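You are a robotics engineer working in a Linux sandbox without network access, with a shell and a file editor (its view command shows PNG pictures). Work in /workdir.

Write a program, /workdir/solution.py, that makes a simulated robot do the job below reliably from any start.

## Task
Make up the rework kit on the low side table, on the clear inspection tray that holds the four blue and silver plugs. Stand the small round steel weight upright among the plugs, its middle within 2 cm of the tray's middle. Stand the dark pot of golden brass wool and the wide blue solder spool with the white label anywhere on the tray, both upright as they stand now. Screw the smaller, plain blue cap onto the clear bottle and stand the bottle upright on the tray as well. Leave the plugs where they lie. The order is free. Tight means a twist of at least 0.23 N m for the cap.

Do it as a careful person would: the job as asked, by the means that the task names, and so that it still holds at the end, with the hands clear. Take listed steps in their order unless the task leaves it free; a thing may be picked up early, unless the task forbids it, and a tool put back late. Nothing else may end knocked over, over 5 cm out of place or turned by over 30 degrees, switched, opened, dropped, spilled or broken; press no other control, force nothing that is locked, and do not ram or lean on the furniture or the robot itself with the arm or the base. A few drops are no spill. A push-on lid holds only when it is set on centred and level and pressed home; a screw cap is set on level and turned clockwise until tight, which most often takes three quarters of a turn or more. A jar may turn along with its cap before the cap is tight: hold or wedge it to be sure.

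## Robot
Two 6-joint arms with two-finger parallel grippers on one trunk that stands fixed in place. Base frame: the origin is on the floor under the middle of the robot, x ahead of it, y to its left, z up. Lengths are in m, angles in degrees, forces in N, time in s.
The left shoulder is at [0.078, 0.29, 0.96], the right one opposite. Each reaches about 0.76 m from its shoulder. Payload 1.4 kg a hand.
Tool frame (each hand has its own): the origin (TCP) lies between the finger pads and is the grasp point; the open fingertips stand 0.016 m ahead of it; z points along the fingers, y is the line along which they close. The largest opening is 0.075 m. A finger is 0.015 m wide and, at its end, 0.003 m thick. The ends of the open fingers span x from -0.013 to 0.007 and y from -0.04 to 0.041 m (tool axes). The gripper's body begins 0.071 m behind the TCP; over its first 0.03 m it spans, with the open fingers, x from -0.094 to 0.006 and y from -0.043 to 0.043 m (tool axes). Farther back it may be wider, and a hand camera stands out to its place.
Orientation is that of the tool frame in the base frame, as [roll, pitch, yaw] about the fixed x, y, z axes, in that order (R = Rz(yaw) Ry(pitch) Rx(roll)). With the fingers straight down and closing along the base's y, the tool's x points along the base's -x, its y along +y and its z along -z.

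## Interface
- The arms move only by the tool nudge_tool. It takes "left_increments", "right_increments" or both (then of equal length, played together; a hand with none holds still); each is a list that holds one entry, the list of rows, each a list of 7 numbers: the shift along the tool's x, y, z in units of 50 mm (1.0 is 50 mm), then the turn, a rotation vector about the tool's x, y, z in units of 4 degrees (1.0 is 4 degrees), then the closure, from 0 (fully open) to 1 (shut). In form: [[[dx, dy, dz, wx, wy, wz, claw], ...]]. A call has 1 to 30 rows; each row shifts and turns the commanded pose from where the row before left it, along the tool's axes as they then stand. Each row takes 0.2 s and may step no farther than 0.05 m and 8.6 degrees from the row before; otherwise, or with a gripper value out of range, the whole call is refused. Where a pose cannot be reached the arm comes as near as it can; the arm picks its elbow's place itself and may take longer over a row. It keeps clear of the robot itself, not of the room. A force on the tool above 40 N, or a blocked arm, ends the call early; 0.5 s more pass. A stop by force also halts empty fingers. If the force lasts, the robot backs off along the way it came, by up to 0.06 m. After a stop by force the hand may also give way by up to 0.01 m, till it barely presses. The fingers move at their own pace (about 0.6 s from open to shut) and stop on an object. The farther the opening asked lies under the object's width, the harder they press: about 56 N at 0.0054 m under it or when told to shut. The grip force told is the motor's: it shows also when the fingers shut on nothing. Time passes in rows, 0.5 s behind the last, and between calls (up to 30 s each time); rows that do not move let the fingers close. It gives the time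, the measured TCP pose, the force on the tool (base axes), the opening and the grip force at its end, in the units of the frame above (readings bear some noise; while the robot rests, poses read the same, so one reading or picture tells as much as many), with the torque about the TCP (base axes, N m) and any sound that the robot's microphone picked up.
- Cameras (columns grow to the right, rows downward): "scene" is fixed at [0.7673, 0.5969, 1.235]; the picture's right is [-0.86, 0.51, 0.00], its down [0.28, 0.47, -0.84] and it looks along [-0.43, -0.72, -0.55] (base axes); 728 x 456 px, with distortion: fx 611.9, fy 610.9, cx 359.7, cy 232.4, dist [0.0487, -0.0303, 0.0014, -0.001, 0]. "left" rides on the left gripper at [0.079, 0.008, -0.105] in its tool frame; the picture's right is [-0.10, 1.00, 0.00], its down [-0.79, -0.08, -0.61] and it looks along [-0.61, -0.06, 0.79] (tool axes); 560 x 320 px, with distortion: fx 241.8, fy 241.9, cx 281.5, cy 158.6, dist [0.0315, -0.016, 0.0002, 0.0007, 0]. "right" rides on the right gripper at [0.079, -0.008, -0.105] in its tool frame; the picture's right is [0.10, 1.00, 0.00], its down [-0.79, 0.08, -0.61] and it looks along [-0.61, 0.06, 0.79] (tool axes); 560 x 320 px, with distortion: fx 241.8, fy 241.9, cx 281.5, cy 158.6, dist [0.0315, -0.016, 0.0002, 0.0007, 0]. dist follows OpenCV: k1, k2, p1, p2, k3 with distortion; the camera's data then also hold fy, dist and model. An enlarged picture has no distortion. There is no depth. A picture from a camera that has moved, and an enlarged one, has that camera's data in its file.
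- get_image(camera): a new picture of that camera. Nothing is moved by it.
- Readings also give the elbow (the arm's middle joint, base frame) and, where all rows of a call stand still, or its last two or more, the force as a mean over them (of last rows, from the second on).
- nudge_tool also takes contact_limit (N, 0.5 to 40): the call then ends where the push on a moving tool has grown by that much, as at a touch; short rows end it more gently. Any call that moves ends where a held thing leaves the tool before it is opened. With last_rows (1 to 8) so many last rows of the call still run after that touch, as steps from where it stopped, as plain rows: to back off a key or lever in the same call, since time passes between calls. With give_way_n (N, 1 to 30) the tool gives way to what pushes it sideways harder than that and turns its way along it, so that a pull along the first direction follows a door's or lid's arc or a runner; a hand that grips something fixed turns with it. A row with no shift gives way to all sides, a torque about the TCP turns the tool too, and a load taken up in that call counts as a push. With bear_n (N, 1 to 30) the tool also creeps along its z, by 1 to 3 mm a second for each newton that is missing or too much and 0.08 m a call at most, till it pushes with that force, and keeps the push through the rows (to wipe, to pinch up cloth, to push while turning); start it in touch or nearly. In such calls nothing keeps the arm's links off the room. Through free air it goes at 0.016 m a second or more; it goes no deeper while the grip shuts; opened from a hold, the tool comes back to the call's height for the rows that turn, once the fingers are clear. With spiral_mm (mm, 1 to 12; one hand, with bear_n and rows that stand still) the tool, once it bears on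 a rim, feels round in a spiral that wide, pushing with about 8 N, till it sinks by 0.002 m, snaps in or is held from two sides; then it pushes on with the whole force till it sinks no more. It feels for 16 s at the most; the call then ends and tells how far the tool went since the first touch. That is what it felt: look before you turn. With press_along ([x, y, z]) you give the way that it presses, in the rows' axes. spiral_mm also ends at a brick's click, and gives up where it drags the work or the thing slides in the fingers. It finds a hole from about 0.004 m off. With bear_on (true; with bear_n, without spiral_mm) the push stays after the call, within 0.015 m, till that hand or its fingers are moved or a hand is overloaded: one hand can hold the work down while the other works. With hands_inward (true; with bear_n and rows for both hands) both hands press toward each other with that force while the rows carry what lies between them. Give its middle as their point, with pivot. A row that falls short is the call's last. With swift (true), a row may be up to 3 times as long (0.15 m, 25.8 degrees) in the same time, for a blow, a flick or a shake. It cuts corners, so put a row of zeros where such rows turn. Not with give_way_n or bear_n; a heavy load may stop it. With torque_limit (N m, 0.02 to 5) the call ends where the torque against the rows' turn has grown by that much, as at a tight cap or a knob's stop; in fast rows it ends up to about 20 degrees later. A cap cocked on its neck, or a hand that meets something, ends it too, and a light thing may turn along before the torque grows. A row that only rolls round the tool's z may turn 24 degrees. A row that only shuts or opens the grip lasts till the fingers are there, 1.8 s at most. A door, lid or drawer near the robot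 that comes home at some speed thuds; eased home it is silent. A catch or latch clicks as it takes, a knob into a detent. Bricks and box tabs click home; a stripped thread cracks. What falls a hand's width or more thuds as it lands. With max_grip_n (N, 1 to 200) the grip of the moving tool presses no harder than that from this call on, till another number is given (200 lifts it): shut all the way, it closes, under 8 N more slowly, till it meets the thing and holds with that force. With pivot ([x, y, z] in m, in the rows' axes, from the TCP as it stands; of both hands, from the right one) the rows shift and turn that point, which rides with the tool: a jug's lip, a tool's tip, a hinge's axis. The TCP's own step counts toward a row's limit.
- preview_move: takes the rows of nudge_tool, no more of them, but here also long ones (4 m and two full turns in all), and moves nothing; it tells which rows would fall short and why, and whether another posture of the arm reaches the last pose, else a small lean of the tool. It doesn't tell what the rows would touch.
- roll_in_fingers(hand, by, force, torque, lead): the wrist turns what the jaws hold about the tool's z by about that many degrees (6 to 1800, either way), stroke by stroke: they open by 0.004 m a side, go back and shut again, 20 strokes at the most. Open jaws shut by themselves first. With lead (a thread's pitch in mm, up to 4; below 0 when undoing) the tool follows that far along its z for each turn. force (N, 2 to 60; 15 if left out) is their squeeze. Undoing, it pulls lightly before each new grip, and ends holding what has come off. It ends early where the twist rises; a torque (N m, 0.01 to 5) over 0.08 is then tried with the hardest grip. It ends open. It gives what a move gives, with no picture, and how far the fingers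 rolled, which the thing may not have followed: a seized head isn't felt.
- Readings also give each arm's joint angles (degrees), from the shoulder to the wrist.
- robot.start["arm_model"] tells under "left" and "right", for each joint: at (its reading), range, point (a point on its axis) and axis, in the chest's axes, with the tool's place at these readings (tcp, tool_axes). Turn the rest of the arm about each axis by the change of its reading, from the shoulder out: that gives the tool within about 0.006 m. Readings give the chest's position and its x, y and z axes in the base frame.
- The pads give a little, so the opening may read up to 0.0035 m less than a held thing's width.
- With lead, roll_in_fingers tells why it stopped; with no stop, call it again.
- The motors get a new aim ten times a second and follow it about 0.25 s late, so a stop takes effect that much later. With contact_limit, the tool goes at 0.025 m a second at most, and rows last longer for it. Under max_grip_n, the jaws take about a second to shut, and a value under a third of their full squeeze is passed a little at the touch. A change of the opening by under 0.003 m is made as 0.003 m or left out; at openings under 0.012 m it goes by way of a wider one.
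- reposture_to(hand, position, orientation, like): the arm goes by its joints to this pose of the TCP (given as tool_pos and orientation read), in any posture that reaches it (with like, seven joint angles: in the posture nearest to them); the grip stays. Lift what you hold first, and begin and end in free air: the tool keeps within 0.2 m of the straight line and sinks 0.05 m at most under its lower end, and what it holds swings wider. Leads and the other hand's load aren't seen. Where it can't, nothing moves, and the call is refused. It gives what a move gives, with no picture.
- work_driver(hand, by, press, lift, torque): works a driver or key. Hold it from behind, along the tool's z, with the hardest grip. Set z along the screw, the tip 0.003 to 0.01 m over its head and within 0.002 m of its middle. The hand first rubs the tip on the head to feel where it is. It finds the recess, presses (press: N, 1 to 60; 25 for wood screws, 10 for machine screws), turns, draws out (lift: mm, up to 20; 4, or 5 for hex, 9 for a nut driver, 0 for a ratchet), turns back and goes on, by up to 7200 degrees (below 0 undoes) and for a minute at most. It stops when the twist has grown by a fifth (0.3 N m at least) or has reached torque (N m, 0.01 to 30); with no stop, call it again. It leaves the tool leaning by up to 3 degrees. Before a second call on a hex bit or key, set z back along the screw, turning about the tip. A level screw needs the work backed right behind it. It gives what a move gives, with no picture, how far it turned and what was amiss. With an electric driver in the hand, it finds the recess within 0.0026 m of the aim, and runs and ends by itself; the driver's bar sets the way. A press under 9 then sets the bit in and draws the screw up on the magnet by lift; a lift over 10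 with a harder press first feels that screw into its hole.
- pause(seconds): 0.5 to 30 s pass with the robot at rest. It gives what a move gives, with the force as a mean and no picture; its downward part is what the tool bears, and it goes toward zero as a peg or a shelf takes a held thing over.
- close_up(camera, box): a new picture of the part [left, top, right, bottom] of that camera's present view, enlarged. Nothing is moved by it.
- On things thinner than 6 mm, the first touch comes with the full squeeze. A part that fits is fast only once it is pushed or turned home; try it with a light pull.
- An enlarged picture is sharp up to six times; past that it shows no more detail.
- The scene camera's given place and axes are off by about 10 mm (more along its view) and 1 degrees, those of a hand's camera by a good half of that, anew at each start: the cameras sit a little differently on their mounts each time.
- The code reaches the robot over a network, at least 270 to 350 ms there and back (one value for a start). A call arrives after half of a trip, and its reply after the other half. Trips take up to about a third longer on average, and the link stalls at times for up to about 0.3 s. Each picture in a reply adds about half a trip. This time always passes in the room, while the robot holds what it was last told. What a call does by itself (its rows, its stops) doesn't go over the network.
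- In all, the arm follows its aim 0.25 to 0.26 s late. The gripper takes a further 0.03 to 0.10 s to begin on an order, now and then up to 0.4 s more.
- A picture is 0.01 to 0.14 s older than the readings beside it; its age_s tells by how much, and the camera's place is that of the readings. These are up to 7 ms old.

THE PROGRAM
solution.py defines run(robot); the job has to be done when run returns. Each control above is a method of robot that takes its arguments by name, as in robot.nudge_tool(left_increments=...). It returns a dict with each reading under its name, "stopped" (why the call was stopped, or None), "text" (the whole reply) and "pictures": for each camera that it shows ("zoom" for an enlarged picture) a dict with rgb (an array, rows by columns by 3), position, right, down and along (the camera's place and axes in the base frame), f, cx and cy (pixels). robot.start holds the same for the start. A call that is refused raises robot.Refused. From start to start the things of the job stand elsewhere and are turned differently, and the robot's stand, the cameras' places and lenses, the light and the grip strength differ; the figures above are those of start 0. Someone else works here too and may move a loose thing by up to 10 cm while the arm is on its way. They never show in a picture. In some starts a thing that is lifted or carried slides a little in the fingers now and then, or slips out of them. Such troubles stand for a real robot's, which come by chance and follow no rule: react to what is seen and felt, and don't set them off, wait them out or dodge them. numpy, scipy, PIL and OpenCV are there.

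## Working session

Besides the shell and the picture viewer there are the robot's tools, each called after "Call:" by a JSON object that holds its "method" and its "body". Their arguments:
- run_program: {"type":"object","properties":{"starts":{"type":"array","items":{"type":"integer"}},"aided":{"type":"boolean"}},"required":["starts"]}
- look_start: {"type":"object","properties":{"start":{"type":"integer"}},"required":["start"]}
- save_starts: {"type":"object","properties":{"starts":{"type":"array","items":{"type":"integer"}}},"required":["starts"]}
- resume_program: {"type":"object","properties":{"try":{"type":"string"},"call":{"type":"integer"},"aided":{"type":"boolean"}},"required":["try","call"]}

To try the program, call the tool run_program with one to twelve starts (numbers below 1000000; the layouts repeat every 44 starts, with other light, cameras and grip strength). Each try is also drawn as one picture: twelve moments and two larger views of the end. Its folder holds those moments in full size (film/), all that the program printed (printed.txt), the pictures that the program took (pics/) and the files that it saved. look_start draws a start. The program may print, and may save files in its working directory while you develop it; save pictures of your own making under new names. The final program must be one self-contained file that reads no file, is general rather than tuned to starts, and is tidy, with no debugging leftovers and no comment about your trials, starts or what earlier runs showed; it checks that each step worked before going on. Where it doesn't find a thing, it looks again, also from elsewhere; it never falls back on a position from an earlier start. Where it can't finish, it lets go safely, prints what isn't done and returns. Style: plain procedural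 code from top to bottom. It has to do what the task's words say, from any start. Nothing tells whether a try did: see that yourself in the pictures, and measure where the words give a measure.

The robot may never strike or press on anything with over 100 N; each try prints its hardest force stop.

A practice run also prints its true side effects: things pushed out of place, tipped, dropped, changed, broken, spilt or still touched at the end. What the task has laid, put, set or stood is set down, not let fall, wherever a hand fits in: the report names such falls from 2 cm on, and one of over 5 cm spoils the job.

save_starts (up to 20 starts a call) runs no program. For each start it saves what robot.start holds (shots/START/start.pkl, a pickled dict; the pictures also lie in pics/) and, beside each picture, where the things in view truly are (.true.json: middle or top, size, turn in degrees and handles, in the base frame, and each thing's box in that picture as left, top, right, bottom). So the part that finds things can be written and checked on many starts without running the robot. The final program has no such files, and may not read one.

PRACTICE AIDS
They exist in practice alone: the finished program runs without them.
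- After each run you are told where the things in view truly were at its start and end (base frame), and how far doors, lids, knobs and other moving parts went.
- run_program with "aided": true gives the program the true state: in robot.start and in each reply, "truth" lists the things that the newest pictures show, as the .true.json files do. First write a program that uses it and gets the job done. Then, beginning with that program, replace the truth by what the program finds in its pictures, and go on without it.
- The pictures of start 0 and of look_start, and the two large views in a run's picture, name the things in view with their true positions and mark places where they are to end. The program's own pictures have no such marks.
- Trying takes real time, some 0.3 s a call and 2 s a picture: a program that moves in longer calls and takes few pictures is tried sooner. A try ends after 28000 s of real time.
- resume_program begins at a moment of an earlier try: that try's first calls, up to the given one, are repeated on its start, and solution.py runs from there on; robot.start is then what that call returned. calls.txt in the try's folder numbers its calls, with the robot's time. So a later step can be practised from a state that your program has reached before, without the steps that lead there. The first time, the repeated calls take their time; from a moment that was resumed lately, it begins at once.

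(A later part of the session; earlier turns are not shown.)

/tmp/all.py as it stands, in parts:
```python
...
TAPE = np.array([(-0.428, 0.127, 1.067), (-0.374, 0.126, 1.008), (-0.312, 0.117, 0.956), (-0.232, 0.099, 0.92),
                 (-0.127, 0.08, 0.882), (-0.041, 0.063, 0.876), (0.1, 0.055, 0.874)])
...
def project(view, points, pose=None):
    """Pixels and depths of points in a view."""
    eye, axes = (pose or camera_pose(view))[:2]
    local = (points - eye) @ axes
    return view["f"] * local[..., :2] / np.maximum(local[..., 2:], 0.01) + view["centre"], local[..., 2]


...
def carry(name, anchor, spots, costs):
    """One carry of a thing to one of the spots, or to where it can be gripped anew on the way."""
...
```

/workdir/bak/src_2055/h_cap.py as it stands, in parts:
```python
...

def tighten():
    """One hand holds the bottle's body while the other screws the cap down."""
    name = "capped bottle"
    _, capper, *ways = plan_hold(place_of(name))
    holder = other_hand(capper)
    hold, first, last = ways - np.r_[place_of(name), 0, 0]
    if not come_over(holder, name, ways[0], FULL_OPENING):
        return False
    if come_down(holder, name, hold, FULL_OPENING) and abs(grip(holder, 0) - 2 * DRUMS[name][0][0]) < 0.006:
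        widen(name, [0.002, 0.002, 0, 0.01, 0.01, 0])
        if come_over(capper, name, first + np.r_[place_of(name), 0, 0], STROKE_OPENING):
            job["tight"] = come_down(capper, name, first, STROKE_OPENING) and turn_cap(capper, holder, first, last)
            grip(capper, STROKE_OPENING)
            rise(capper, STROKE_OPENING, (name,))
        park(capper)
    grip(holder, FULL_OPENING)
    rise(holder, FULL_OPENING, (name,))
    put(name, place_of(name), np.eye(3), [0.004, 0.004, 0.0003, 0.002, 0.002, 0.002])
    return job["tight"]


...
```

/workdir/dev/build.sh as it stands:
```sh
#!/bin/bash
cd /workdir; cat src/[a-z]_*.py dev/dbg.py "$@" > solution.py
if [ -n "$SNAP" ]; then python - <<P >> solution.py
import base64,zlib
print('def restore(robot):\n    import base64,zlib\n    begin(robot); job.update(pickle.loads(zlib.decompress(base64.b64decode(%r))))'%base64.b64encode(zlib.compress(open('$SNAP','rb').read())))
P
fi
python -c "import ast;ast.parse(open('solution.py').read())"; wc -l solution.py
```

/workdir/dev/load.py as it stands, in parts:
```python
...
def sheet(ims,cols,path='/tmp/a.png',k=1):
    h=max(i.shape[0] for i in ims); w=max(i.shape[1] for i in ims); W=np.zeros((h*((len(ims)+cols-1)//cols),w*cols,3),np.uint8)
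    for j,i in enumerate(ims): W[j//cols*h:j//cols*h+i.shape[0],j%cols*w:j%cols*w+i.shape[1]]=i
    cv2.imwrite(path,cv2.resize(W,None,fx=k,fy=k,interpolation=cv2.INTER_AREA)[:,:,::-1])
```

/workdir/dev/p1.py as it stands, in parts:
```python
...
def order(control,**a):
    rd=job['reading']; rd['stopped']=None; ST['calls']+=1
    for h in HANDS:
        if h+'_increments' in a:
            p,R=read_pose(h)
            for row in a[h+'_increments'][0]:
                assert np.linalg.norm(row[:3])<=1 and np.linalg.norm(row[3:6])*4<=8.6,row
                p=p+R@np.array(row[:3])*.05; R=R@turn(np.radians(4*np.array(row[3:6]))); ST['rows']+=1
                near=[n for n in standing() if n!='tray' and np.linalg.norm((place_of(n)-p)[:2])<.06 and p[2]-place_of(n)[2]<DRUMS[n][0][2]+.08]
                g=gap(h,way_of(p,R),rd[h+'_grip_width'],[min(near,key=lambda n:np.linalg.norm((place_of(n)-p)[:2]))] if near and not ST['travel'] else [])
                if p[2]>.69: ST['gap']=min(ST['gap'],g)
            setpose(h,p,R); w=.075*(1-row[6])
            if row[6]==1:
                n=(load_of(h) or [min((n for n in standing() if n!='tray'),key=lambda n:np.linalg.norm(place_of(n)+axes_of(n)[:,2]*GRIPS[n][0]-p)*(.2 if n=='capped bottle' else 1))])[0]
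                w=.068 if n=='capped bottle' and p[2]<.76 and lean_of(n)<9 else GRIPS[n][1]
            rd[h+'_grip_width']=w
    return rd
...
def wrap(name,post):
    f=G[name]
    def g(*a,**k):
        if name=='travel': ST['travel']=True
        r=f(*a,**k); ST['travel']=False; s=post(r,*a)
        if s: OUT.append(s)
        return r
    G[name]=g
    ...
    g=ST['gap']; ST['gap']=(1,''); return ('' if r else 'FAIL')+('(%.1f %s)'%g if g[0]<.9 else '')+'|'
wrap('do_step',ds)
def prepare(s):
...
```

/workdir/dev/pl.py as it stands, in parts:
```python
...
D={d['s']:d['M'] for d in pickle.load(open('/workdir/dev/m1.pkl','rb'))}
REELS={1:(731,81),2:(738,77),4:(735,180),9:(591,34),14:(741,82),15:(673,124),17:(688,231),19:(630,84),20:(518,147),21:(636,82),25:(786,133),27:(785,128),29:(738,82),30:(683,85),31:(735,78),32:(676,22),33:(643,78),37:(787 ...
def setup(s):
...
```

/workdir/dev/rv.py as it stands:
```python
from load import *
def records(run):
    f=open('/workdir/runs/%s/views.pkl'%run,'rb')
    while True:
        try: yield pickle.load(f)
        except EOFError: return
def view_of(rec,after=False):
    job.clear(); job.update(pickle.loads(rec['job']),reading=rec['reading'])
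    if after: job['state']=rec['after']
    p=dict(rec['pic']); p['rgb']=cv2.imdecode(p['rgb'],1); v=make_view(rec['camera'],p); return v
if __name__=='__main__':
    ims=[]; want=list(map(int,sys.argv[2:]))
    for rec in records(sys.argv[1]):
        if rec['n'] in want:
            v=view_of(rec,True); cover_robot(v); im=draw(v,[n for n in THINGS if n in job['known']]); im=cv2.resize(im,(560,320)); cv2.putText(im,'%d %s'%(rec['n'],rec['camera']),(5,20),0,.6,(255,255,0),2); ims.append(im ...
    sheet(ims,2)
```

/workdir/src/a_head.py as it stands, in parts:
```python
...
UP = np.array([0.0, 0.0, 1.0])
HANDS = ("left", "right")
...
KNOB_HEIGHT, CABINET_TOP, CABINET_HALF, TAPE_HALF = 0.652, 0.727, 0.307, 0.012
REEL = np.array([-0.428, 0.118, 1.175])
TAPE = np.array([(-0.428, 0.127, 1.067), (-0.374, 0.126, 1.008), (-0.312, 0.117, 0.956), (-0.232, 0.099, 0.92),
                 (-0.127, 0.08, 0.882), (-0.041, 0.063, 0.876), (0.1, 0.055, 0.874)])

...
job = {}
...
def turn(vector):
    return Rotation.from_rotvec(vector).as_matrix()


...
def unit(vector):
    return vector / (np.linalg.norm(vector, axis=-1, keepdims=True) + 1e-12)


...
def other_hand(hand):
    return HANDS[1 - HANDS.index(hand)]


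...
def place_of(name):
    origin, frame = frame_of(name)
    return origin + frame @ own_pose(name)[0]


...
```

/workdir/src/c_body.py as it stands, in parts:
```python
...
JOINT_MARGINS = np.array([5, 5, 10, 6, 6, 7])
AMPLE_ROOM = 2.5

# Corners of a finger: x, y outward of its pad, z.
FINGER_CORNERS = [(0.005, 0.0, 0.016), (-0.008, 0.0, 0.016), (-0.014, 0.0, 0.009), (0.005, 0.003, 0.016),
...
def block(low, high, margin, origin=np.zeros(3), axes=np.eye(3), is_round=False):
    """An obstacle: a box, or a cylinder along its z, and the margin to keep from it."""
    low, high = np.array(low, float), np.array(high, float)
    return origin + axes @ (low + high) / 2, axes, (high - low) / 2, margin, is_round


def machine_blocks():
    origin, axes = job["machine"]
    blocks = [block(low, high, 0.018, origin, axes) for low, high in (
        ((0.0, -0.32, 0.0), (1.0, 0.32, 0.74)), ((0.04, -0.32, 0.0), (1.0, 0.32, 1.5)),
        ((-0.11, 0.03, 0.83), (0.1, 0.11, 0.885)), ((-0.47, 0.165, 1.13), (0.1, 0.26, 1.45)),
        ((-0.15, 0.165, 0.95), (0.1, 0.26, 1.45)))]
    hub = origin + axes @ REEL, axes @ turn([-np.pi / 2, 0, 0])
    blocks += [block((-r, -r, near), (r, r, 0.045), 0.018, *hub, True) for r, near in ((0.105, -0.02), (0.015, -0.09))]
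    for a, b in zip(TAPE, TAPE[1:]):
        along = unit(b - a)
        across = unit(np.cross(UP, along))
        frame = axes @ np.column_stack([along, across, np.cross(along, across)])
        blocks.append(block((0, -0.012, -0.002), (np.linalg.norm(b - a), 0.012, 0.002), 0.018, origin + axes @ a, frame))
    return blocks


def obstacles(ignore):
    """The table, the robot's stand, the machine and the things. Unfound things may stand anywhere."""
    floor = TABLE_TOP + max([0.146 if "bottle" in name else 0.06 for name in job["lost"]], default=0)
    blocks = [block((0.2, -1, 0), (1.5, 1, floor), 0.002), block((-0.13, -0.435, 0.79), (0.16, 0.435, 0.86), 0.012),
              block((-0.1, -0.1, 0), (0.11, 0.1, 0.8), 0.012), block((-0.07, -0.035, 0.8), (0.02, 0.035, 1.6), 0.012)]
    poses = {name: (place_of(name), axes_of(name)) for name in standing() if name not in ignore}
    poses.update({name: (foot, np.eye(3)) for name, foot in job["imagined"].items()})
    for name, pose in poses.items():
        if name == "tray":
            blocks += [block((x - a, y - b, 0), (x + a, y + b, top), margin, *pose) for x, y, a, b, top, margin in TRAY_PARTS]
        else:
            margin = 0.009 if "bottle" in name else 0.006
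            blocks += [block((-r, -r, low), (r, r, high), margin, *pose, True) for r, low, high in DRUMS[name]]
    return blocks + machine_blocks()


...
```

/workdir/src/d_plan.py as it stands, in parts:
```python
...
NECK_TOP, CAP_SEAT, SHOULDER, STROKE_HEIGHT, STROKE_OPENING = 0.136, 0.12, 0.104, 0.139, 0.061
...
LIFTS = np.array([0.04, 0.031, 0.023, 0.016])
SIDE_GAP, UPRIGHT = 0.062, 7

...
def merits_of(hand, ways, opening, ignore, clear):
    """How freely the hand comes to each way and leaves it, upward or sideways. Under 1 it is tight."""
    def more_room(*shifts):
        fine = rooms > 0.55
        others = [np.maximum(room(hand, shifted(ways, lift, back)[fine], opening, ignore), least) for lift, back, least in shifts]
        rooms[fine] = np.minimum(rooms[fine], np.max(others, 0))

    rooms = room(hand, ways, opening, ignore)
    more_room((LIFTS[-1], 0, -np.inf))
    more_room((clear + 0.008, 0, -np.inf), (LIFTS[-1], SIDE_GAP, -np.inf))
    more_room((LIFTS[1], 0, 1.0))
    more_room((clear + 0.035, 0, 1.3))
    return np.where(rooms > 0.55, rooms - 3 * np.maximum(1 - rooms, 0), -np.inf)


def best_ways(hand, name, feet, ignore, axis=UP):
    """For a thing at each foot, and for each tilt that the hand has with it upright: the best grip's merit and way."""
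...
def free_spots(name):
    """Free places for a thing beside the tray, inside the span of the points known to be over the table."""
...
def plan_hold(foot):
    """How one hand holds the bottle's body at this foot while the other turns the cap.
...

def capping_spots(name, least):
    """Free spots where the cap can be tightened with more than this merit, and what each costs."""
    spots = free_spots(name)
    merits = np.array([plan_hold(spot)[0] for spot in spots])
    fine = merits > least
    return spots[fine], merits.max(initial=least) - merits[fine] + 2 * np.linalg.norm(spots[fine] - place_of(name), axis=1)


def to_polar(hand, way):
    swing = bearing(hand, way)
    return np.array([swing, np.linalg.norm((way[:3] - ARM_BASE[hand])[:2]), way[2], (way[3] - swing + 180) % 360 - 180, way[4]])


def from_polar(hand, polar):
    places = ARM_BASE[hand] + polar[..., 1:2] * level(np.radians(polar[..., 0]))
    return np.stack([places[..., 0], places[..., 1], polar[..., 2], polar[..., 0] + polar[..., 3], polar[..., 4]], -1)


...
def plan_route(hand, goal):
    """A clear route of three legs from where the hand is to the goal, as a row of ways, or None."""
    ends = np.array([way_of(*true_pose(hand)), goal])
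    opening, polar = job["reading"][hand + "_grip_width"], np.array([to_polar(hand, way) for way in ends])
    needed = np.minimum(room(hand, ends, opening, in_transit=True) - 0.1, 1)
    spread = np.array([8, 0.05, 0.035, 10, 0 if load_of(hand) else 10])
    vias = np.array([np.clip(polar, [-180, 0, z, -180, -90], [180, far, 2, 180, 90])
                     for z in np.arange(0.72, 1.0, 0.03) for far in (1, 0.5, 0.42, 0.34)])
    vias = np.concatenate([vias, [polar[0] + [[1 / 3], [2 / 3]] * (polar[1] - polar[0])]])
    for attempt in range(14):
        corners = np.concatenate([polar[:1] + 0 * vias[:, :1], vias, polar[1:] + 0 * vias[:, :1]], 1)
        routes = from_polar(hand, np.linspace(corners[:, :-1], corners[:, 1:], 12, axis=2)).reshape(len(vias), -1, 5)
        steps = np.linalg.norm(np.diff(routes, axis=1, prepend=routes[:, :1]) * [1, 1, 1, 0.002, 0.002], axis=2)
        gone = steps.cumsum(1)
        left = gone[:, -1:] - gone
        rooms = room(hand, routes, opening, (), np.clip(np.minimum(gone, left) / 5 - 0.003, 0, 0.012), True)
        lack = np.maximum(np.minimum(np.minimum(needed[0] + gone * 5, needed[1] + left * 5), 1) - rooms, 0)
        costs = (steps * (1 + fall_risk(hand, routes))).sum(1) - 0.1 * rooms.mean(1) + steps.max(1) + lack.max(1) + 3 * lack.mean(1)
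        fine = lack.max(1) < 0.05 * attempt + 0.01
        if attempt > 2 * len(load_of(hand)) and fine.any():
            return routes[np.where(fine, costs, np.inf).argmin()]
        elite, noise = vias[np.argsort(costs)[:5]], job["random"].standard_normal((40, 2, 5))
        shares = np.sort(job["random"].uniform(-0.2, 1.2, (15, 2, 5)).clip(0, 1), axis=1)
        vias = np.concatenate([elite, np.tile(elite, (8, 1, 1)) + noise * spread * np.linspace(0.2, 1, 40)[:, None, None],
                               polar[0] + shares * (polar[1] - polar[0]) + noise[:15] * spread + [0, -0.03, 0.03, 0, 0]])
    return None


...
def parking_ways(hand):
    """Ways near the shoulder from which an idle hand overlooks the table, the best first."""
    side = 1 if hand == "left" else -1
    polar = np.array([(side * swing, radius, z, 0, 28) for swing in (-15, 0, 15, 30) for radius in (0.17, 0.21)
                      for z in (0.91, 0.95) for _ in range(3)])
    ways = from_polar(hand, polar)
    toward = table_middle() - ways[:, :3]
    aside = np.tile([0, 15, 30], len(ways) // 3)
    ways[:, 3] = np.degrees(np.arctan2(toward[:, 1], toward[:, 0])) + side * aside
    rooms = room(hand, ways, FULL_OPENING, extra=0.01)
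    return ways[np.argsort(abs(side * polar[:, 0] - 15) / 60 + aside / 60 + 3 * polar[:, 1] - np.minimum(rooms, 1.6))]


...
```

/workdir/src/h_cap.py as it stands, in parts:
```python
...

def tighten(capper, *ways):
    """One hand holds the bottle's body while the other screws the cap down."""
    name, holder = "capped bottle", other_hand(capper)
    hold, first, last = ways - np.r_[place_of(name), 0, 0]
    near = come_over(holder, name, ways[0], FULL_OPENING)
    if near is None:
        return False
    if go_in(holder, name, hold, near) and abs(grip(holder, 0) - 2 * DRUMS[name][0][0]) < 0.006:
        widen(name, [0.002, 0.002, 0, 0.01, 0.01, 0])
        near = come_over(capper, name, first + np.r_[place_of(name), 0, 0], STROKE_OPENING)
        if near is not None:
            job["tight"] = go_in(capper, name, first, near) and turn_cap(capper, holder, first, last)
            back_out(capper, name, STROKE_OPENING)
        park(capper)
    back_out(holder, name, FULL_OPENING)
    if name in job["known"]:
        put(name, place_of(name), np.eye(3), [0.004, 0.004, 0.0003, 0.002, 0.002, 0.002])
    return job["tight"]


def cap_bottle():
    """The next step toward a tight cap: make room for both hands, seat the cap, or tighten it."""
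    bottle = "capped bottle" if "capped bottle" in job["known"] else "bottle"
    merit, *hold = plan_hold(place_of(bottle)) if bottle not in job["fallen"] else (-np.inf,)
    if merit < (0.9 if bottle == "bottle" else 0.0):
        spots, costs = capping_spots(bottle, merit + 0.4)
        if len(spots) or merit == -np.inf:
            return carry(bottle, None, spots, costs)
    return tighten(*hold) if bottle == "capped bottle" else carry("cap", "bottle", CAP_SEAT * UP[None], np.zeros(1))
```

Call:
{"method": "run_program", "body": {"starts": [15,38], "aided": true}}

```text
start 15: the program ran to its end; ended at 52 s after 16 calls; force stops 0; side effects: none; picture: runs/027_start15/film.png
truly, at the start (base frame, m): test weight middle [0.44, 0.031, 0.682], turned -96.0 degrees; parts tray middle [0.66, -0.116, 0.668], turned 90.0 degrees; brass wool pot middle [0.407, -0.041, 0.678], turned 52.0 degrees; solder spool middle [0.5, -0.141, 0.68], turned 180.0 degrees; brine bottle middle [0.393, -0.2, 0.728], turned -60.0 degrees; cap middle [0.4, -0.116, 0.673], turned 90.0 degrees; data plug middle [0.605, -0.156, 0.674], turned -180.0 degrees; data plug middle [0.605, -0.076, 0.674], turned -180.0 degrees; data plug middle [0.715, -0.156, 0.674], turned -180.0 degrees
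truly, at the end (base frame, m): test weight middle [0.44, 0.031, 0.682], turned -96.0 degrees; parts tray middle [0.66, -0.116, 0.668], turned 90.0 degrees; brass wool pot middle [0.407, -0.041, 0.678], turned 52.0 degrees; solder spool middle [0.5, -0.141, 0.68], turned 180.0 degrees; brine bottle middle [0.393, -0.2, 0.728], turned -60.0 degrees; cap middle [0.4, -0.116, 0.673], turned 90.0 degrees; data plug middle [0.605, -0.156, 0.674], turned -180.0 degrees; data plug middle [0.605, -0.076, 0.674], turned -180.0 degrees; data plug middle [0.715, -0.156, 0.674], turned -180.0 degrees; data plug middle [0.715, -0.076, 0.674], turned -180.0 degrees

start 38: the program ran to its end; ended at 51 s after 16 calls; force stops 0; side effects: none; picture: runs/027_start38/film.png
truly, at the start (base frame, m): test weight middle [0.426, 0.088, 0.682], turned 20.0 degrees; parts tray middle [0.66, -0.075, 0.668], turned 90.0 degrees; brass wool pot middle [0.499, 0.03, 0.678], turned 122.0 degrees; solder spool middle [0.481, -0.083, 0.68], turned 82.0 degrees; brine bottle middle [0.484, -0.207, 0.728], turned 132.0 degrees; cap middle [0.4, -0.075, 0.673], turned 90.0 degrees; data plug middle [0.605, -0.035, 0.674], turned 180.0 degrees; data plug middle [0.605, -0.115, 0.674], turned 180.0 degrees; inspection machine take-up spool middle [0.699, 0.13, 1.175], turned to 0.0 degrees (shut 0.0, open 360.0)
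truly, at the end (base frame, m): test weight middle [0.426, 0.088, 0.682], turned 20.0 degrees; parts tray middle [0.66, -0.075, 0.668], turned 90.0 degrees; brass wool pot middle [0.499, 0.03, 0.678], turned 122.0 degrees; solder spool middle [0.481, -0.083, 0.68], turned 82.0 degrees; brine bottle middle [0.484, -0.207, 0.728], turned 132.0 degrees; cap middle [0.4, -0.075, 0.673], turned 90.0 degrees; data plug middle [0.605, -0.115, 0.674], turned 180.0 degrees; data plug middle [0.605, -0.035, 0.674], turned 180.0 degrees; data plug middle [0.715, -0.115, 0.674], turned -180.0 degrees; data plug middle [0.715, -0.035, 0.674], turned 180.0 degrees
truly, parts that move: inspection machine take-up spool turns from 0 (shut) to 360 (open) degrees: 0 at the start, 0 to 0 on the way, 0 at the end
```

```bash
cd /workdir/dev && export OMP_NUM_THREADS=1; cat ../runs/027_start15/log.txt | cut -c1-200; cat > g2.py <<'P'
from rv import *
import itertools
ims=[]
for run in sys.argv[1:]:
  M=pickle.load(open('/workdir/runs/%s/end.pkl'%run,'rb'))['machine']; o,R=M
  recs=list(records(run))[-5:]
  for r in [recs[1],recs[3],recs[4]]:
    v=view_of(r,True); im=np.clip(v['colour'],0,255).astype(np.uint8).copy()
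    C=np.array(list(itertools.product((-.11,.1),(.03,.11),(.83,.885)))); q=project(v,o+C@R.T)[0]
    for i in range(8):
        for j in range(i):
            if (C[i]!=C[j]).sum()==1: cv2.line(im,q[i].astype(int).tolist(),q[j].astype(int).tolist(),(255,0,0),1)
    for p in project(v,o+TAPE@R.T)[0]: cv2.circle(im,p.astype(int).tolist(),2,(0,255,255),-1)
    ims.append(im)
sheet(ims,2)
P
python g2.py 027_start15 027_start38
```

```text
#0 search tray 1 views reach 0.30 -> 0.19 [ 682. -108.  660.] lean 0 0s
#0 search spool 1 views reach 0.36 -> 0.33 [ 526. -134.  660.] lean 0 1s
#0 search pot 1 views reach 0.36 -> 0.33 [436. -38. 660.] lean 0 1s
#0 search cap 1 views reach 0.36 -> 0.28 [ 430. -110.  660.] lean 0 1s
#4-4 search_machine() -> 0.88 [ 688.3  118.9 1175. ] 6s 
#4-5 travel(left [224. 343. 910. -56.  28.]) -> True 0s 
#5-6 travel(right [ 262. -246.  910.   30.   28.]) -> True 0s 
#9-9 search_machine() -> 1.21 [ 682.6  109.  1175. ] 9s 
#9 search bottle 5 views reach 0.36 -> 1.23 [ 386.6 -204.8  660. ] lean 0 3s
#9 search weight 5 views reach 0.36 -> 0.69 [434.6  26.2 660. ] lean 0 2s
#9-9 find_lost() -> True 0s 
#0-9 survey() -> None 25s cap[-7 -4  0] spo[-8 -5  0] pot[-6 -5  0] wei[-6 -6  0] bot[-7 -5  0] tra[-10  -8   0]
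#9-10 travel(right [ 400. -220.  880.    0.   45.]) -> True 0s 
# 12
#12-13 travel(right [ 420. -120.  840.  -25.   50.]) -> True 0s 
# 15
# 16
```

View /tmp/a.png

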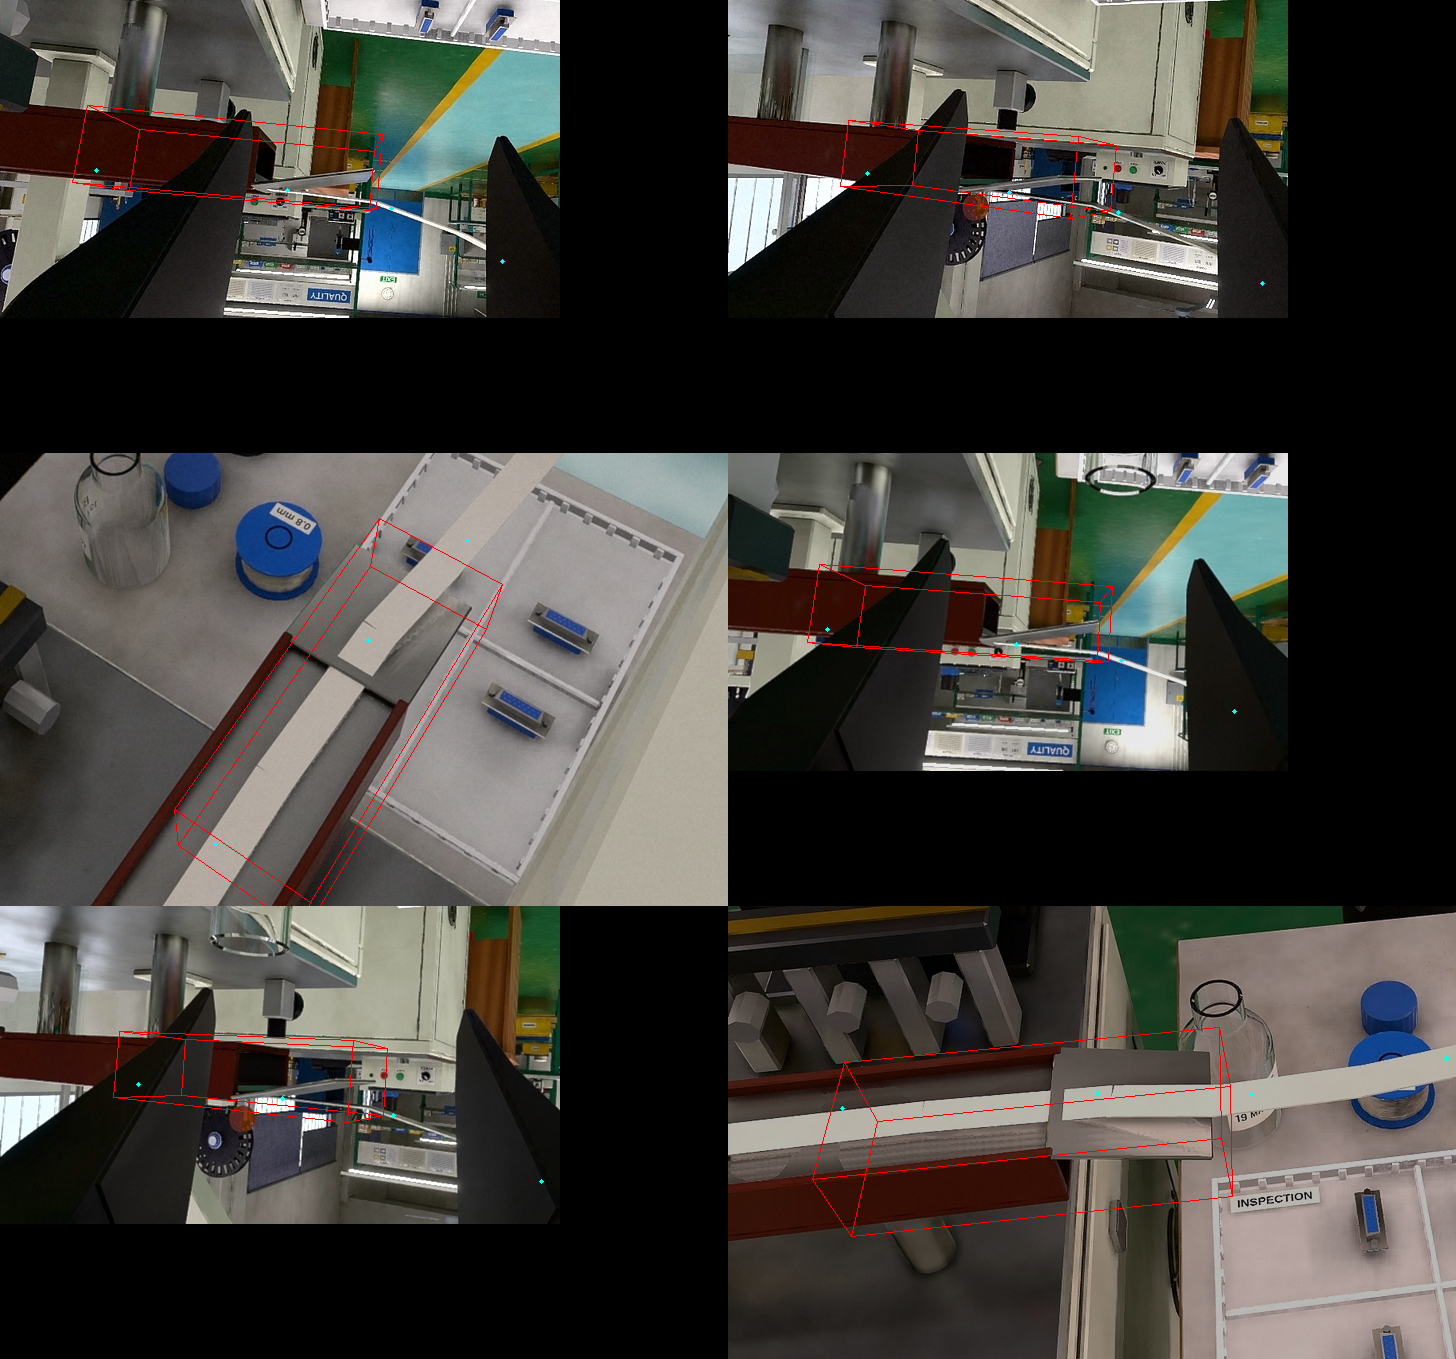

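```bash
cd /workdir/dev && export OMP_NUM_THREADS=1; cat > g2.py <<'P'
from rv import *
import itertools
ims=[]
for run in sys.argv[1:]:
  M=pickle.load(open('/workdir/runs/%s/end.pkl'%run,'rb'))['machine']; o,R=M
  recs=list(records(run))[-5:]
  for r in [recs[1],recs[3],recs[4]]:
    v=view_of(r,True); k=2; im=cv2.resize(np.clip(v['colour'],0,255).astype(np.uint8),None,fx=k,fy=k,interpolation=cv2.INTER_CUBIC)
    C=np.array(list(itertools.product((-.018,.1),(.028,.108),(.833,.882)))); q=project(v,o+C@R.T)[0]*k
    for i in range(8):
        for j in range(i):
            if (C[i]!=C[j]).sum()==1: cv2.line(im,q[i].astype(int).tolist(),q[j].astype(int).tolist(),(0,255,0),1)
    q=project(v,o+np.array([(-.01,.03,.876),(-.105,.03,.855),(-.105,.105,.855),(-.01,.105,.876)])@R.T)[0]*k
    cv2.polylines(im,[q.astype(np.int32)],True,(255,0,0),1)
    c=q.mean(0).astype(int); ims.append(im[max(c[1]-150,0):c[1]+150,max(c[0]-330,0):c[0]+270])
sheet(ims,2)
P
python g2.py 027_start15 027_start38; grep machine ../runs/027_start38/log.txt;  grep survey ../runs/027_start38/log.txt
```

```text
#4-4 search_machine() -> 1.18 [ 681.2  135.3 1175. ] 6s 
#9-9 search_machine() -> 1.38 [ 682.9  135.  1175. ] 9s 
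#0-9 survey() -> None 25s cap[-1  9  0] spo[-1 11  1] pot[-4 10  0] wei[-4  9  0] bot[ 0 11  0] tra[-4 14  0]
```

View /tmp/a.png

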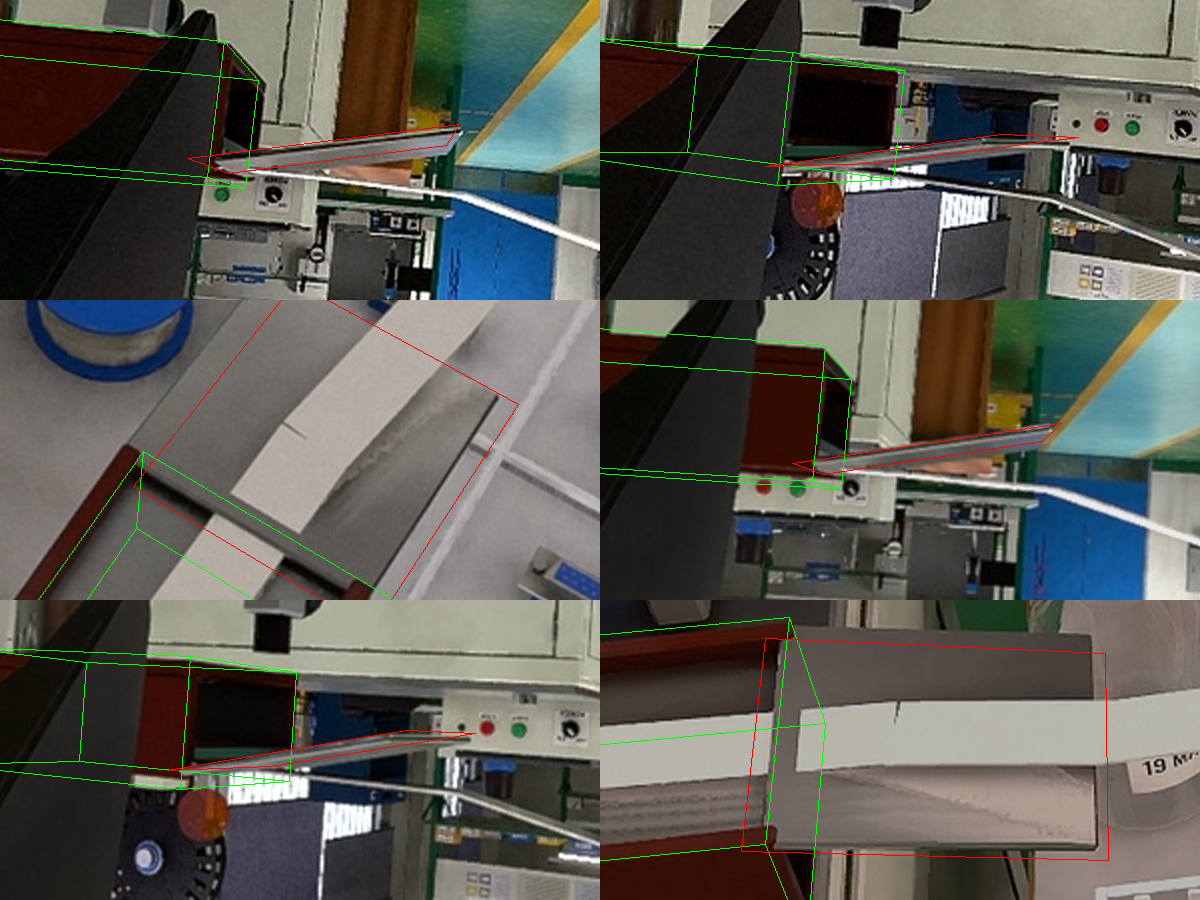

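```bash
cd /workdir && python - <<'P'
def sub(path, old, new, count=1):
    s=open(path).read(); assert old in s, (path, old); open(path,'w').write(s.replace(old,new,count))
s=open('src/c_body.py').read()
a=s.index('def machine_blocks():'); b=s.index('def obstacles(')
s=s[:a]+'''def machine_blocks():
    """The cabinet and all on it, the tape's channel, the reel on its arm, the channel's end plate and the tape."""
    origin, axes = job["machine"]
    blocks = [block(low, high, 0.018, origin, axes) for low, high in (
        ((0.0, -0.32, 0.0), (1.0, 0.32, 0.74)), ((0.04, -0.32, 0.0), (1.0, 0.32, 1.5)),
        ((-0.018, 0.025, 0.838), (0.1, 0.108, 0.88)), ((-0.47, 0.165, 1.13), (0.1, 0.26, 1.45)),
        ((-0.15, 0.165, 0.95), (0.1, 0.26, 1.45)))]
    hub = origin + axes @ REEL, axes @ turn([-np.pi / 2, 0, 0])
    blocks += [block((-r, -r, near), (r, r, 0.045), 0.018, *hub, True) for r, near in ((0.105, -0.02), (0.015, -0.09))]
    for a, b, half in [(*END_PLATE, 0.042), *((a, b, TAPE_HALF) for a, b in zip(TAPE, TAPE[1:]))]:
        along = unit(b - a)
        across = unit(np.cross(UP, along))
        frame = axes @ np.column_stack([along, across, np.cross(along, across)])
        size = np.array([np.linalg.norm(b - a), half, 0.0])
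        blocks.append(block(-size * [0, 1, 0] - STRIP_PAD, size + STRIP_PAD, 0.013, origin + axes @ a, frame))
    return blocks


'''+s[b:]
s=s.replace('''AMPLE_ROOM = 2.5
''','''AMPLE_ROOM = 2.5
STRIP_PAD = np.array([0.005, 0.006, 0.003])
''')
open('src/c_body.py','w').write(s)
sub('src/a_head.py','''REEL = np.array([-0.428, 0.118, 1.175])
''','''REEL = np.array([-0.428, 0.118, 1.175])
END_PLATE = np.array([(-0.105, 0.064, 0.855), (-0.01, 0.064, 0.876)])
''')
sub('src/d_plan.py','''        fine = rooms > 0.55
''','''        fine = rooms > LEAST_ROOM
''')
sub('src/d_plan.py','''np.where(rooms > 0.55, rooms''','''np.where(rooms > LEAST_ROOM, rooms''')
sub('src/d_plan.py','''SIDE_GAP, UPRIGHT = 0.062, 7''','''SIDE_GAP, UPRIGHT, LEAST_ROOM = 0.062, 7, 0.4''')
s=open('src/d_plan.py').read()
a=s.index('def capping_spots('); b=s.index('def to_polar(')
s=s[:a]+'''def capping_merit(name, foot):
    """How well a bottle at this foot can be given its cap, if it has none yet, and have it tightened."""
    merit = plan_hold(foot)[0]
    if name == "bottle" and merit > -np.inf:
        both = ("cap", "bottle")
        seats = [best_ways(hand, "cap", (foot + CAP_SEAT * UP)[None], both)[0] for hand in HANDS]
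        job["imagined"] = {"bottle": foot}
        picks = [best_ways(hand, "cap", place_of("cap")[None], both)[0] for hand in HANDS]
        job["imagined"] = {}
        merit = min(merit, 0.4 + max(np.minimum(seats, picks).max(), min(np.max(seats), np.max(picks)) - 1))
    return merit


def capping_spots(name, least):
    """Free spots where the bottle can be capped with more than this merit, and what each costs."""
    spots = free_spots(name)
    merits = np.array([capping_merit(name, spot) for spot in spots])
    fine = merits > least
    return spots[fine], merits.max(initial=least) - merits[fine] + 2 * np.linalg.norm(spots[fine] - place_of(name), axis=1)


'''+s[b:]
s=s.replace('''        routes = from_polar(hand, np.linspace(corners[:, :-1], corners[:, 1:], 12, axis=2)).reshape(len(vias), -1, 5)
''','''        lengths = np.linalg.norm(np.diff(corners, axis=1) * [0.008, 1, 1, 0.003, 0.003], axis=2) + 1e-6
        shares = np.clip((ROUTE_SHARES[:, None] * lengths.sum(1)[:, None, None] - lengths.cumsum(1)[:, None]) / lengths[:, None] + 1, 0, 1)
        routes = from_polar(hand, polar[0] + shares @ np.diff(corners, axis=1))
''')
s=s.replace('''def to_polar(''','''# A route is checked at these shares of its length: most densely near its ends.
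ROUTE_SHARES = (0.3 * np.linspace(0, 2, 44) + 0.7 * (1 - np.cos(np.linspace(0, np.pi, 44)))) / 2


def to_polar(''',1)
s=s.replace('''    polar = np.array([(side * swing, radius, z, 0, 28) for swing in (-15, 0, 15, 30) for radius in (0.17, 0.21)''','''    polar = np.array([(side * swing, radius, z, 0, 28) for swing in range(-45, 31, 15) for radius in (0.17, 0.21)''')
s=s.replace('''3 * polar[:, 1] - np.minimum(rooms, 1.6))]''','''3 * polar[:, 1] - np.minimum(3 * rooms - 2, np.minimum(rooms, 1.6)))]''')
open('src/d_plan.py','w').write(s)
s=open('src/h_cap.py').read()
a=s.index('    merit, *hold = plan_hold')
s=s[:a]+'''    merit = -np.inf if bottle in job["fallen"] else capping_merit(bottle, place_of(bottle))
    if merit < (0.9 if bottle == "bottle" else 0.0):
        spots, costs = capping_spots(bottle, merit + 0.4)
        if len(spots) or merit == -np.inf:
            return carry(bottle, None, spots, costs)
    return tighten() if bottle == "capped bottle" else carry("cap", "bottle", CAP_SEAT * UP[None], np.zeros(1))
'''
s=s.replace('''def tighten(capper, *ways):
    """One hand holds the bottle's body while the other screws the cap down."""
    name, holder = "capped bottle", other_hand(capper)
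''','''def tighten():
    """One hand holds the bottle's body while the other screws the cap down."""
    name = "capped bottle"
    _, capper, *ways = plan_hold(place_of(name))
    holder = other_hand(capper)
''')
open('src/h_cap.py','w').write(s)
sub('dev/p1.py',"if p[2]>.69:","if p[2]>.69 and not ST.get('fd'):")
sub('dev/p1.py',"        if name=='travel': ST['travel']=True\n","        if name=='travel': ST['travel']=True\n        if name in('feel_down','let_go'): ST['fd']=True\n")
sub('dev/p1.py',"ST['travel']=False; s=post","ST['travel']=False; ST['fd']=False; s=post")
sub('dev/p1.py',"wrap('do_step',ds)","wrap('do_step',ds); wrap('feel_down',lambda *a:''); wrap('let_go',lambda *a:'')")
sub('dev/pl.py',"15:(673,124)","15:(688,117)")
P
cd dev; export OMP_NUM_THREADS=1 OPENBLAS_NUM_THREADS=1; (python p1.py 0 > /tmp/p0.txt 2>&1 &  python p1.py 1 > /tmp/p1.txt 2>&1; wait); cat /tmp/p0.txt /tmp/p1.txt | sort -n | cut -c1-330
```

```text
Still running in the background as job /tmp/bash_jobs.1000/2aa9f06124bd (pid 28803).
```

```bash
cat /tmp/p0.txt /tmp/p1.txt | sort -n | cut -c1-250
```

```text
0 we:r40 | po:l15 | sp:l40 | ca:r0 | Hr h72/67 -80..-110 t0 | CB:l61 |  112/753 25s
1 we:r46 | po:r30 | sp:r46 | ca:r0 | Hr h76/75 -60..-100 t0 | CB:l51 |  113/744 24s
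2 we:r46 | po:l40 | sp:l56 | ca:r0 | Hr h76/76 -50..-90 t0 | CB:l56 |  115/767 23s
3 we:l46 | po:l30 | sp:l40 | [-inf:53] bo:r40 | ca:r51 | Hl h76/75 70..40 t0 | CB:r61 |  135/961 59s
4 we:r56 lean6 | po:l51 | sp:r40 (0.9 m13/s-36)| ca:r0 | Hr h80/85 10..-30 t0 | CB:l80 lean2 |  117/799 21s
5 we:l30 | po:r30 | sp:r40 | [-inf:21] bo:r51 | ca:r51 | Hr h76/76 -60..-100 t0 | CB:l72 |  131/900 42s
6 we:l46 | po:l30 | sp:l51 | ca:r51 | Hr h80/85 -50..-110 t0 | CB:l80 |  115/835 26s
7 we:l40 | po:l30 | sp:l46 | [-inf:46] bo:r61 | ca:r51 | Hr h72/67 -60..-90 t0 | CB:l72 lean2 |  128/883 52s
8 we:l46 | po:l15 | sp:l51 | ca:r0 | Hr h72/67 -80..-110 t0 | CB:l66 |  110/722 26s
9 we:r51 lean-3 | po:r56 | sp:l46 | ca:r0 | Hr h76/76 -70..-110 t0 | CB:l72 |  117/776 24s
10 we:r51 | po:l40 | sp:l56 | ca:l51 | Hr h72/67 -80..-110 t0 | CB:l72 |  113/783 23s
11 we:r40 | po:r30 | sp:r46 | [0.1:39] bo:r30 | ca:r0 lean2 | Hr h80/85 -10..-70 t0 | CB:r15 |  132/898 56s
12 we:l51 | po:l40 | sp:r46 | [-0.9:38] bo:r40 | ca:r51 | Hr h80/85 -10..-70 t0 | CB:l30 |  133/946 52s
13 we:l51 | po:l30 | sp:l40 | ca:r51 | Hr h80/85 20..-20 t15 | CB:l80 lean2 |  115/819 24s
14 we:r40 | po:r15 | sp:r40 | ca:r0 | Hr h76/76 -70..-110 t0 | CB:l46 |  112/735 26s
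15 we:r51 (0.7 m18/s-65)| po:r56 | NR(r) NR(r) sp:r40 (0.8 m18/s-65)| ca:r0 | Hr h80/85 -40..-100 t0 | CB:l80 |  115/813 36s
16 we:r56 | po:l40 | sp:r56 | [-inf:20] bo:r61 | ca:r51 | Hr h68/56 -50..-110 t0 | CB:l72 |  131/873 34s
17 we:l56 | po:l56 | sp:l46 (0.9 m13/s-36)| [-inf:22] bo:l30 | ca:l0 lean2 | Hl h76/76 90..50 t0 | CB:l51 |  131/838 40s
18 we:l15 | po:l30 | sp:l30 | [-inf:21] bo:r40 | ca:r0 | Hr h76/75 -20..-60 t0 | CB:l15 |  134/931 48s
19 we:r56 | po:l51 | sp:r56 | ca:r0 | Hr h76/75 -40..-70 t0 | CB:l80 |  117/758 22s
20 we:l56 | po:l51 | sp:r56 | [-inf:56] bo:r0 (0.8 m13/s-65)| ca:r0 | Hr h76/76 -40..-80 t0 | CB:l80 |  131/849 52s
21 we:r56 | po:r56 | sp:r56 | ca:l51 | Hr h80/85 70..40 t15 | CB:l80 |  116/821 22s
22 we:r40 | po:l15 | sp:l46 | ca:r0 | Hr h76/76 -40..-100 t0 | CB:l46 |  115/764 26s
23 we:l46 | po:l30 | sp:l30 | ca:r51 | Hr h76/76 -80..-110 t0 | CB:l72 |  116/792 25s
24 we:l56 lean-3 | po:l51 | sp:r56 (0.9 m13/s-35)| ca:r51 | Hr h80/85 40..0 t15 | CB:r56 |  112/784 24s
25 we:r46 | po:r30 | sp:l30 | ca:r0 | Hr h76/76 -50..-90 t0 | CB:l51 |  118/865 25s
26 we:r40 | po:l15 | sp:l40 | ca:r0 | Hr h72/67 -80..-110 t0 | CB:l61 |  110/728 24s
27 we:l51 | po:r30 | sp:l40 | ca:r0 | Hr h76/75 -50..-90 t0 | CB:l61 |  119/877 23s
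28 we:l40 | po:l15 | sp:l40 | [0.4:28] bo:r30 | ca:r51 | Hr h76/76 -70..-110 t0 | CB:l72 |  131/865 45s
29 we:l46 | po:r15 | sp:l46 | ca:r0 | Hr h76/75 -50..-90 t0 | CB:l30 |  113/728 25s
30 we:r56 (0.7 m18/s-65)| po:l46 | sp:r46 (0.6 m13/s-36)| ca:r0 | Hr h80/85 0..-60 t0 | CB:l80 |  115/780 24s
31 we:r51 | po:l46 | sp:l51 | ca:r0 | Hr h76/75 -50..-90 t0 | CB:l66 |  115/786 22s
32 we:r56 | po:l56 | sp:r51 | ca:r0 | Hr h76/76 -40..-80 t0 | CB:l80 |  116/799 21s
33 we:l51 lean3 | po:l40 | sp:l56 lean3 | ca:r0 | Hr h76/76 -70..-100 t0 | CB:l80 |  115/747 21s
34 we:r51 | po:l40 | sp:l56 | ca:r0 | Hr h72/67 -70..-100 t0 | CB:l56 |  115/773 22s
35 we:r40 | po:r15 | sp:r46 | [-inf:30] bo:r40 | ca:r0 | Hr h71/67 -40..-70 t0 | CB:r40 |  133/908 44s
36 we:l40 | po:l40 | sp:l40 | ca:l51 | Hr h80/85 70..30 t30 | CB:l46 |  109/739 23s
37 we:r51 | po:r51 | sp:l51 | ca:r0 | Hr h76/76 -80..-110 t0 | CB:l61 |  117/851 24s
38 we:r56 | po:l40 | sp:r46 (0.6 m13/s-36)| ca:l51 | Hr h76/76 -80..-110 t0 | CB:l80 |  118/842 23s
39 we:r56 | po:l46 | sp:r56 | [-1.7:32] bo:r40 | ca:l51 | Hr h72/67 -70..-110 t0 (0.7 m13/s-37)| CB:l80 |  133/878 40s
40 we:l40 | po:l15 | sp:l51 | ca:r0 | Hr h72/67 -40..-70 t0 | CB:l66 |  112/715 25s
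41 we:r56 lean6 | po:r56 | sp:l40 | ca:l51 | Hr h79/85 80..40 t15 | CB:l80 |  118/853 23s
42 we:l51 | po:l30 | sp:l46 | ca:r0 | Hr h72/67 -80..-110 t0 | CB:l72 |  114/762 23s
43 we:r46 | po:l30 | sp:l40 | ca:r0 | Hr h72/67 -80..-110 t0 | CB:l46 |  113/802 25s
```

```bash
cd /workdir && dev/build.sh
```

```text
2035 solution.py
```

Call:
{"method": "run_program", "body": {"starts": [16,30,4,15], "aided": true}}

```text
start 16: the program ran to its end; ended at 650 s after 323 calls; force stops 0; side effects: none; picture: runs/028_start16/film.png
truly, at the start (base frame, m): test weight middle [0.487, 0.025, 0.682], turned 113.0 degrees; parts tray middle [0.665, -0.08, 0.668], turned 90.0 degrees; brass wool pot middle [0.419, 0.016, 0.678], turned 93.0 degrees; solder spool middle [0.506, -0.071, 0.68], turned 15.0 degrees; brine bottle middle [0.506, -0.217, 0.728], turned -81.0 degrees; cap middle [0.405, -0.08, 0.673], turned 90.0 degrees; inspection machine take-up spool middle [0.599, 0.03, 1.175], turned to 0.0 degrees (shut 0.0, open 360.0); data plug middle [0.61, -0.04, 0.674], turned -180.0 degrees; data plug middle [0.61, -0.12, 0.674], turned -180.0 degrees
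truly, at the end (base frame, m): test weight middle [0.672, -0.079, 0.692], turned 68.0 degrees; parts tray middle [0.665, -0.08, 0.668], turned 90.0 degrees; brass wool pot middle [0.615, 0.018, 0.682], turned 72.0 degrees; solder spool middle [0.613, -0.178, 0.684], turned -80.0 degrees; brine bottle middle [0.722, 0.016, 0.732], turned -40.0 degrees
truly, parts that move: inspection machine take-up spool turns from 0 (shut) to 360 (open) degrees: 0 at the start, 0 to 0 on the way, 0 at the end
The weight has moved.
The kit is made up.

start 30: the program ran to its end; ended at 501 s after 256 calls; force stops 0; side effects: none; picture: runs/028_start30/film.png
truly, at the start (base frame, m): test weight middle [0.398, -0.015, 0.682], turned 148.0 degrees; parts tray middle [0.66, -0.122, 0.668], turned 90.0 degrees; brass wool pot middle [0.499, 0.018, 0.678], turned 139.0 degrees; solder spool middle [0.5, -0.147, 0.68], turned 180.0 degrees; brine bottle middle [0.455, -0.259, 0.728], turned -13.0 degrees; cap middle [0.4, -0.122, 0.673], turned 90.0 degrees; data plug middle [0.605, -0.162, 0.674], turned 180.0 degrees; data plug middle [0.605, -0.082, 0.674], turned 180.0 degrees; data plug middle [0.715, -0.162, 0.674], turned -180.0 degrees; data plug middle [0.715, -0.082, 0.674], turned 180.0 degrees
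truly, at the end (base frame, m): test weight middle [0.66, -0.12, 0.692], turned 84.0 degrees; parts tray middle [0.66, -0.122, 0.668], turned 90.0 degrees; brass wool pot middle [0.611, -0.026, 0.682], turned 110.0 degrees; solder spool middle [0.613, -0.219, 0.684], turned 166.0 degrees; brine bottle middle [0.716, -0.025, 0.732], turned 1.0 degrees
truly, parts that move: inspection machine take-up spool turns from 0 (shut) to 360 (open) degrees: 0 at the start, 0 to 0 on the way, 0 at the end
The kit is made up.

start 4: the program ran to its end; ended at 627 s after 359 calls; force stops 0; side effects: none; picture: runs/028_start4/film.png
truly, at the start (base frame, m): test weight middle [0.44, 0.131, 0.682], turned -13.0 degrees; parts tray middle [0.71, -0.002, 0.668], turned 90.0 degrees; brass wool pot middle [0.519, 0.144, 0.678], turned -174.0 degrees; solder spool middle [0.544, 0.054, 0.68], turned -146.0 degrees; brine bottle middle [0.428, -0.142, 0.728], turned -48.0 degrees; cap middle [0.45, -0.002, 0.673], turned 90.0 degrees
truly, at the end (base frame, m): test weight middle [0.711, -0.002, 0.692], turned -7.0 degrees; parts tray middle [0.71, -0.002, 0.668], turned 90.0 degrees; brass wool pot middle [0.66, -0.098, 0.682], turned 133.0 degrees; solder spool middle [0.659, 0.095, 0.684], turned -173.0 degrees; brine bottle middle [0.438, -0.138, 0.728], turned -47.0 degrees; cap middle [0.438, -0.138, 0.793], turned 136.0 degrees
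Not done: screwing the cap tight.
Not done: standing the bottle on the tray.

start 15: the program ran to its end; ended at 738 s after 337 calls; force stops 0; side effects: solder spool was let fall 2 cm into its place; picture: runs/028_start15/film.png
truly, at the start (base frame, m): test weight middle [0.44, 0.031, 0.682], turned -96.0 degrees; parts tray middle [0.66, -0.116, 0.668], turned 90.0 degrees; brass wool pot middle [0.407, -0.041, 0.678], turned 52.0 degrees; solder spool middle [0.5, -0.141, 0.68], turned 180.0 degrees; brine bottle middle [0.393, -0.2, 0.728], turned -60.0 degrees; cap middle [0.4, -0.116, 0.673], turned 90.0 degrees; data plug middle [0.605, -0.156, 0.674], turned -180.0 degrees; data plug middle [0.605, -0.076, 0.674], turned -180.0 degrees; data plug middle [0.715, -0.156, 0.674], turned -180.0 degrees
truly, at the end (base frame, m): test weight middle [0.665, -0.115, 0.692], turned -153.0 degrees; parts tray middle [0.66, -0.116, 0.668], turned 90.0 degrees; brass wool pot middle [0.611, -0.212, 0.682], turned 89.0 degrees; solder spool middle [0.609, -0.017, 0.684], turned -177.0 degrees; brine bottle middle [0.327, -0.126, 0.728], turned -60.0 degrees; cap middle [0.4, -0.116, 0.673], turned 90.0 degrees; data plug middle [0.605, -0.156, 0.674], turned -180.0 degrees; data plug middle [0.605, -0.076, 0.674], turned -180.0 degrees; data plug middle [0.715, -0.156, 0.674], turned -180.0 degrees; data plug middle [0.715, -0.076, 0.674], turned -180.0 degrees; low side table middle [0.535, -0.111, 0.33], turned 90.0 degrees
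truly, parts that move: inspection machine take-up spool turns from 0 (shut) to 360 (open) degrees: 0 at the start, 0 to 0 on the way, 0 at the end
The bottle has moved.
The pot is no longer where it was.
The pot is no longer where it was.
The pot is no longer where it was.
The pot is no longer where it was.
The pot is no longer where it was.
The pot is no longer where it was.
The bottle has moved.
The pot is no longer where it was.
Not done: screwing the cap tight.
Not done: standing the bottle on the tray.
```

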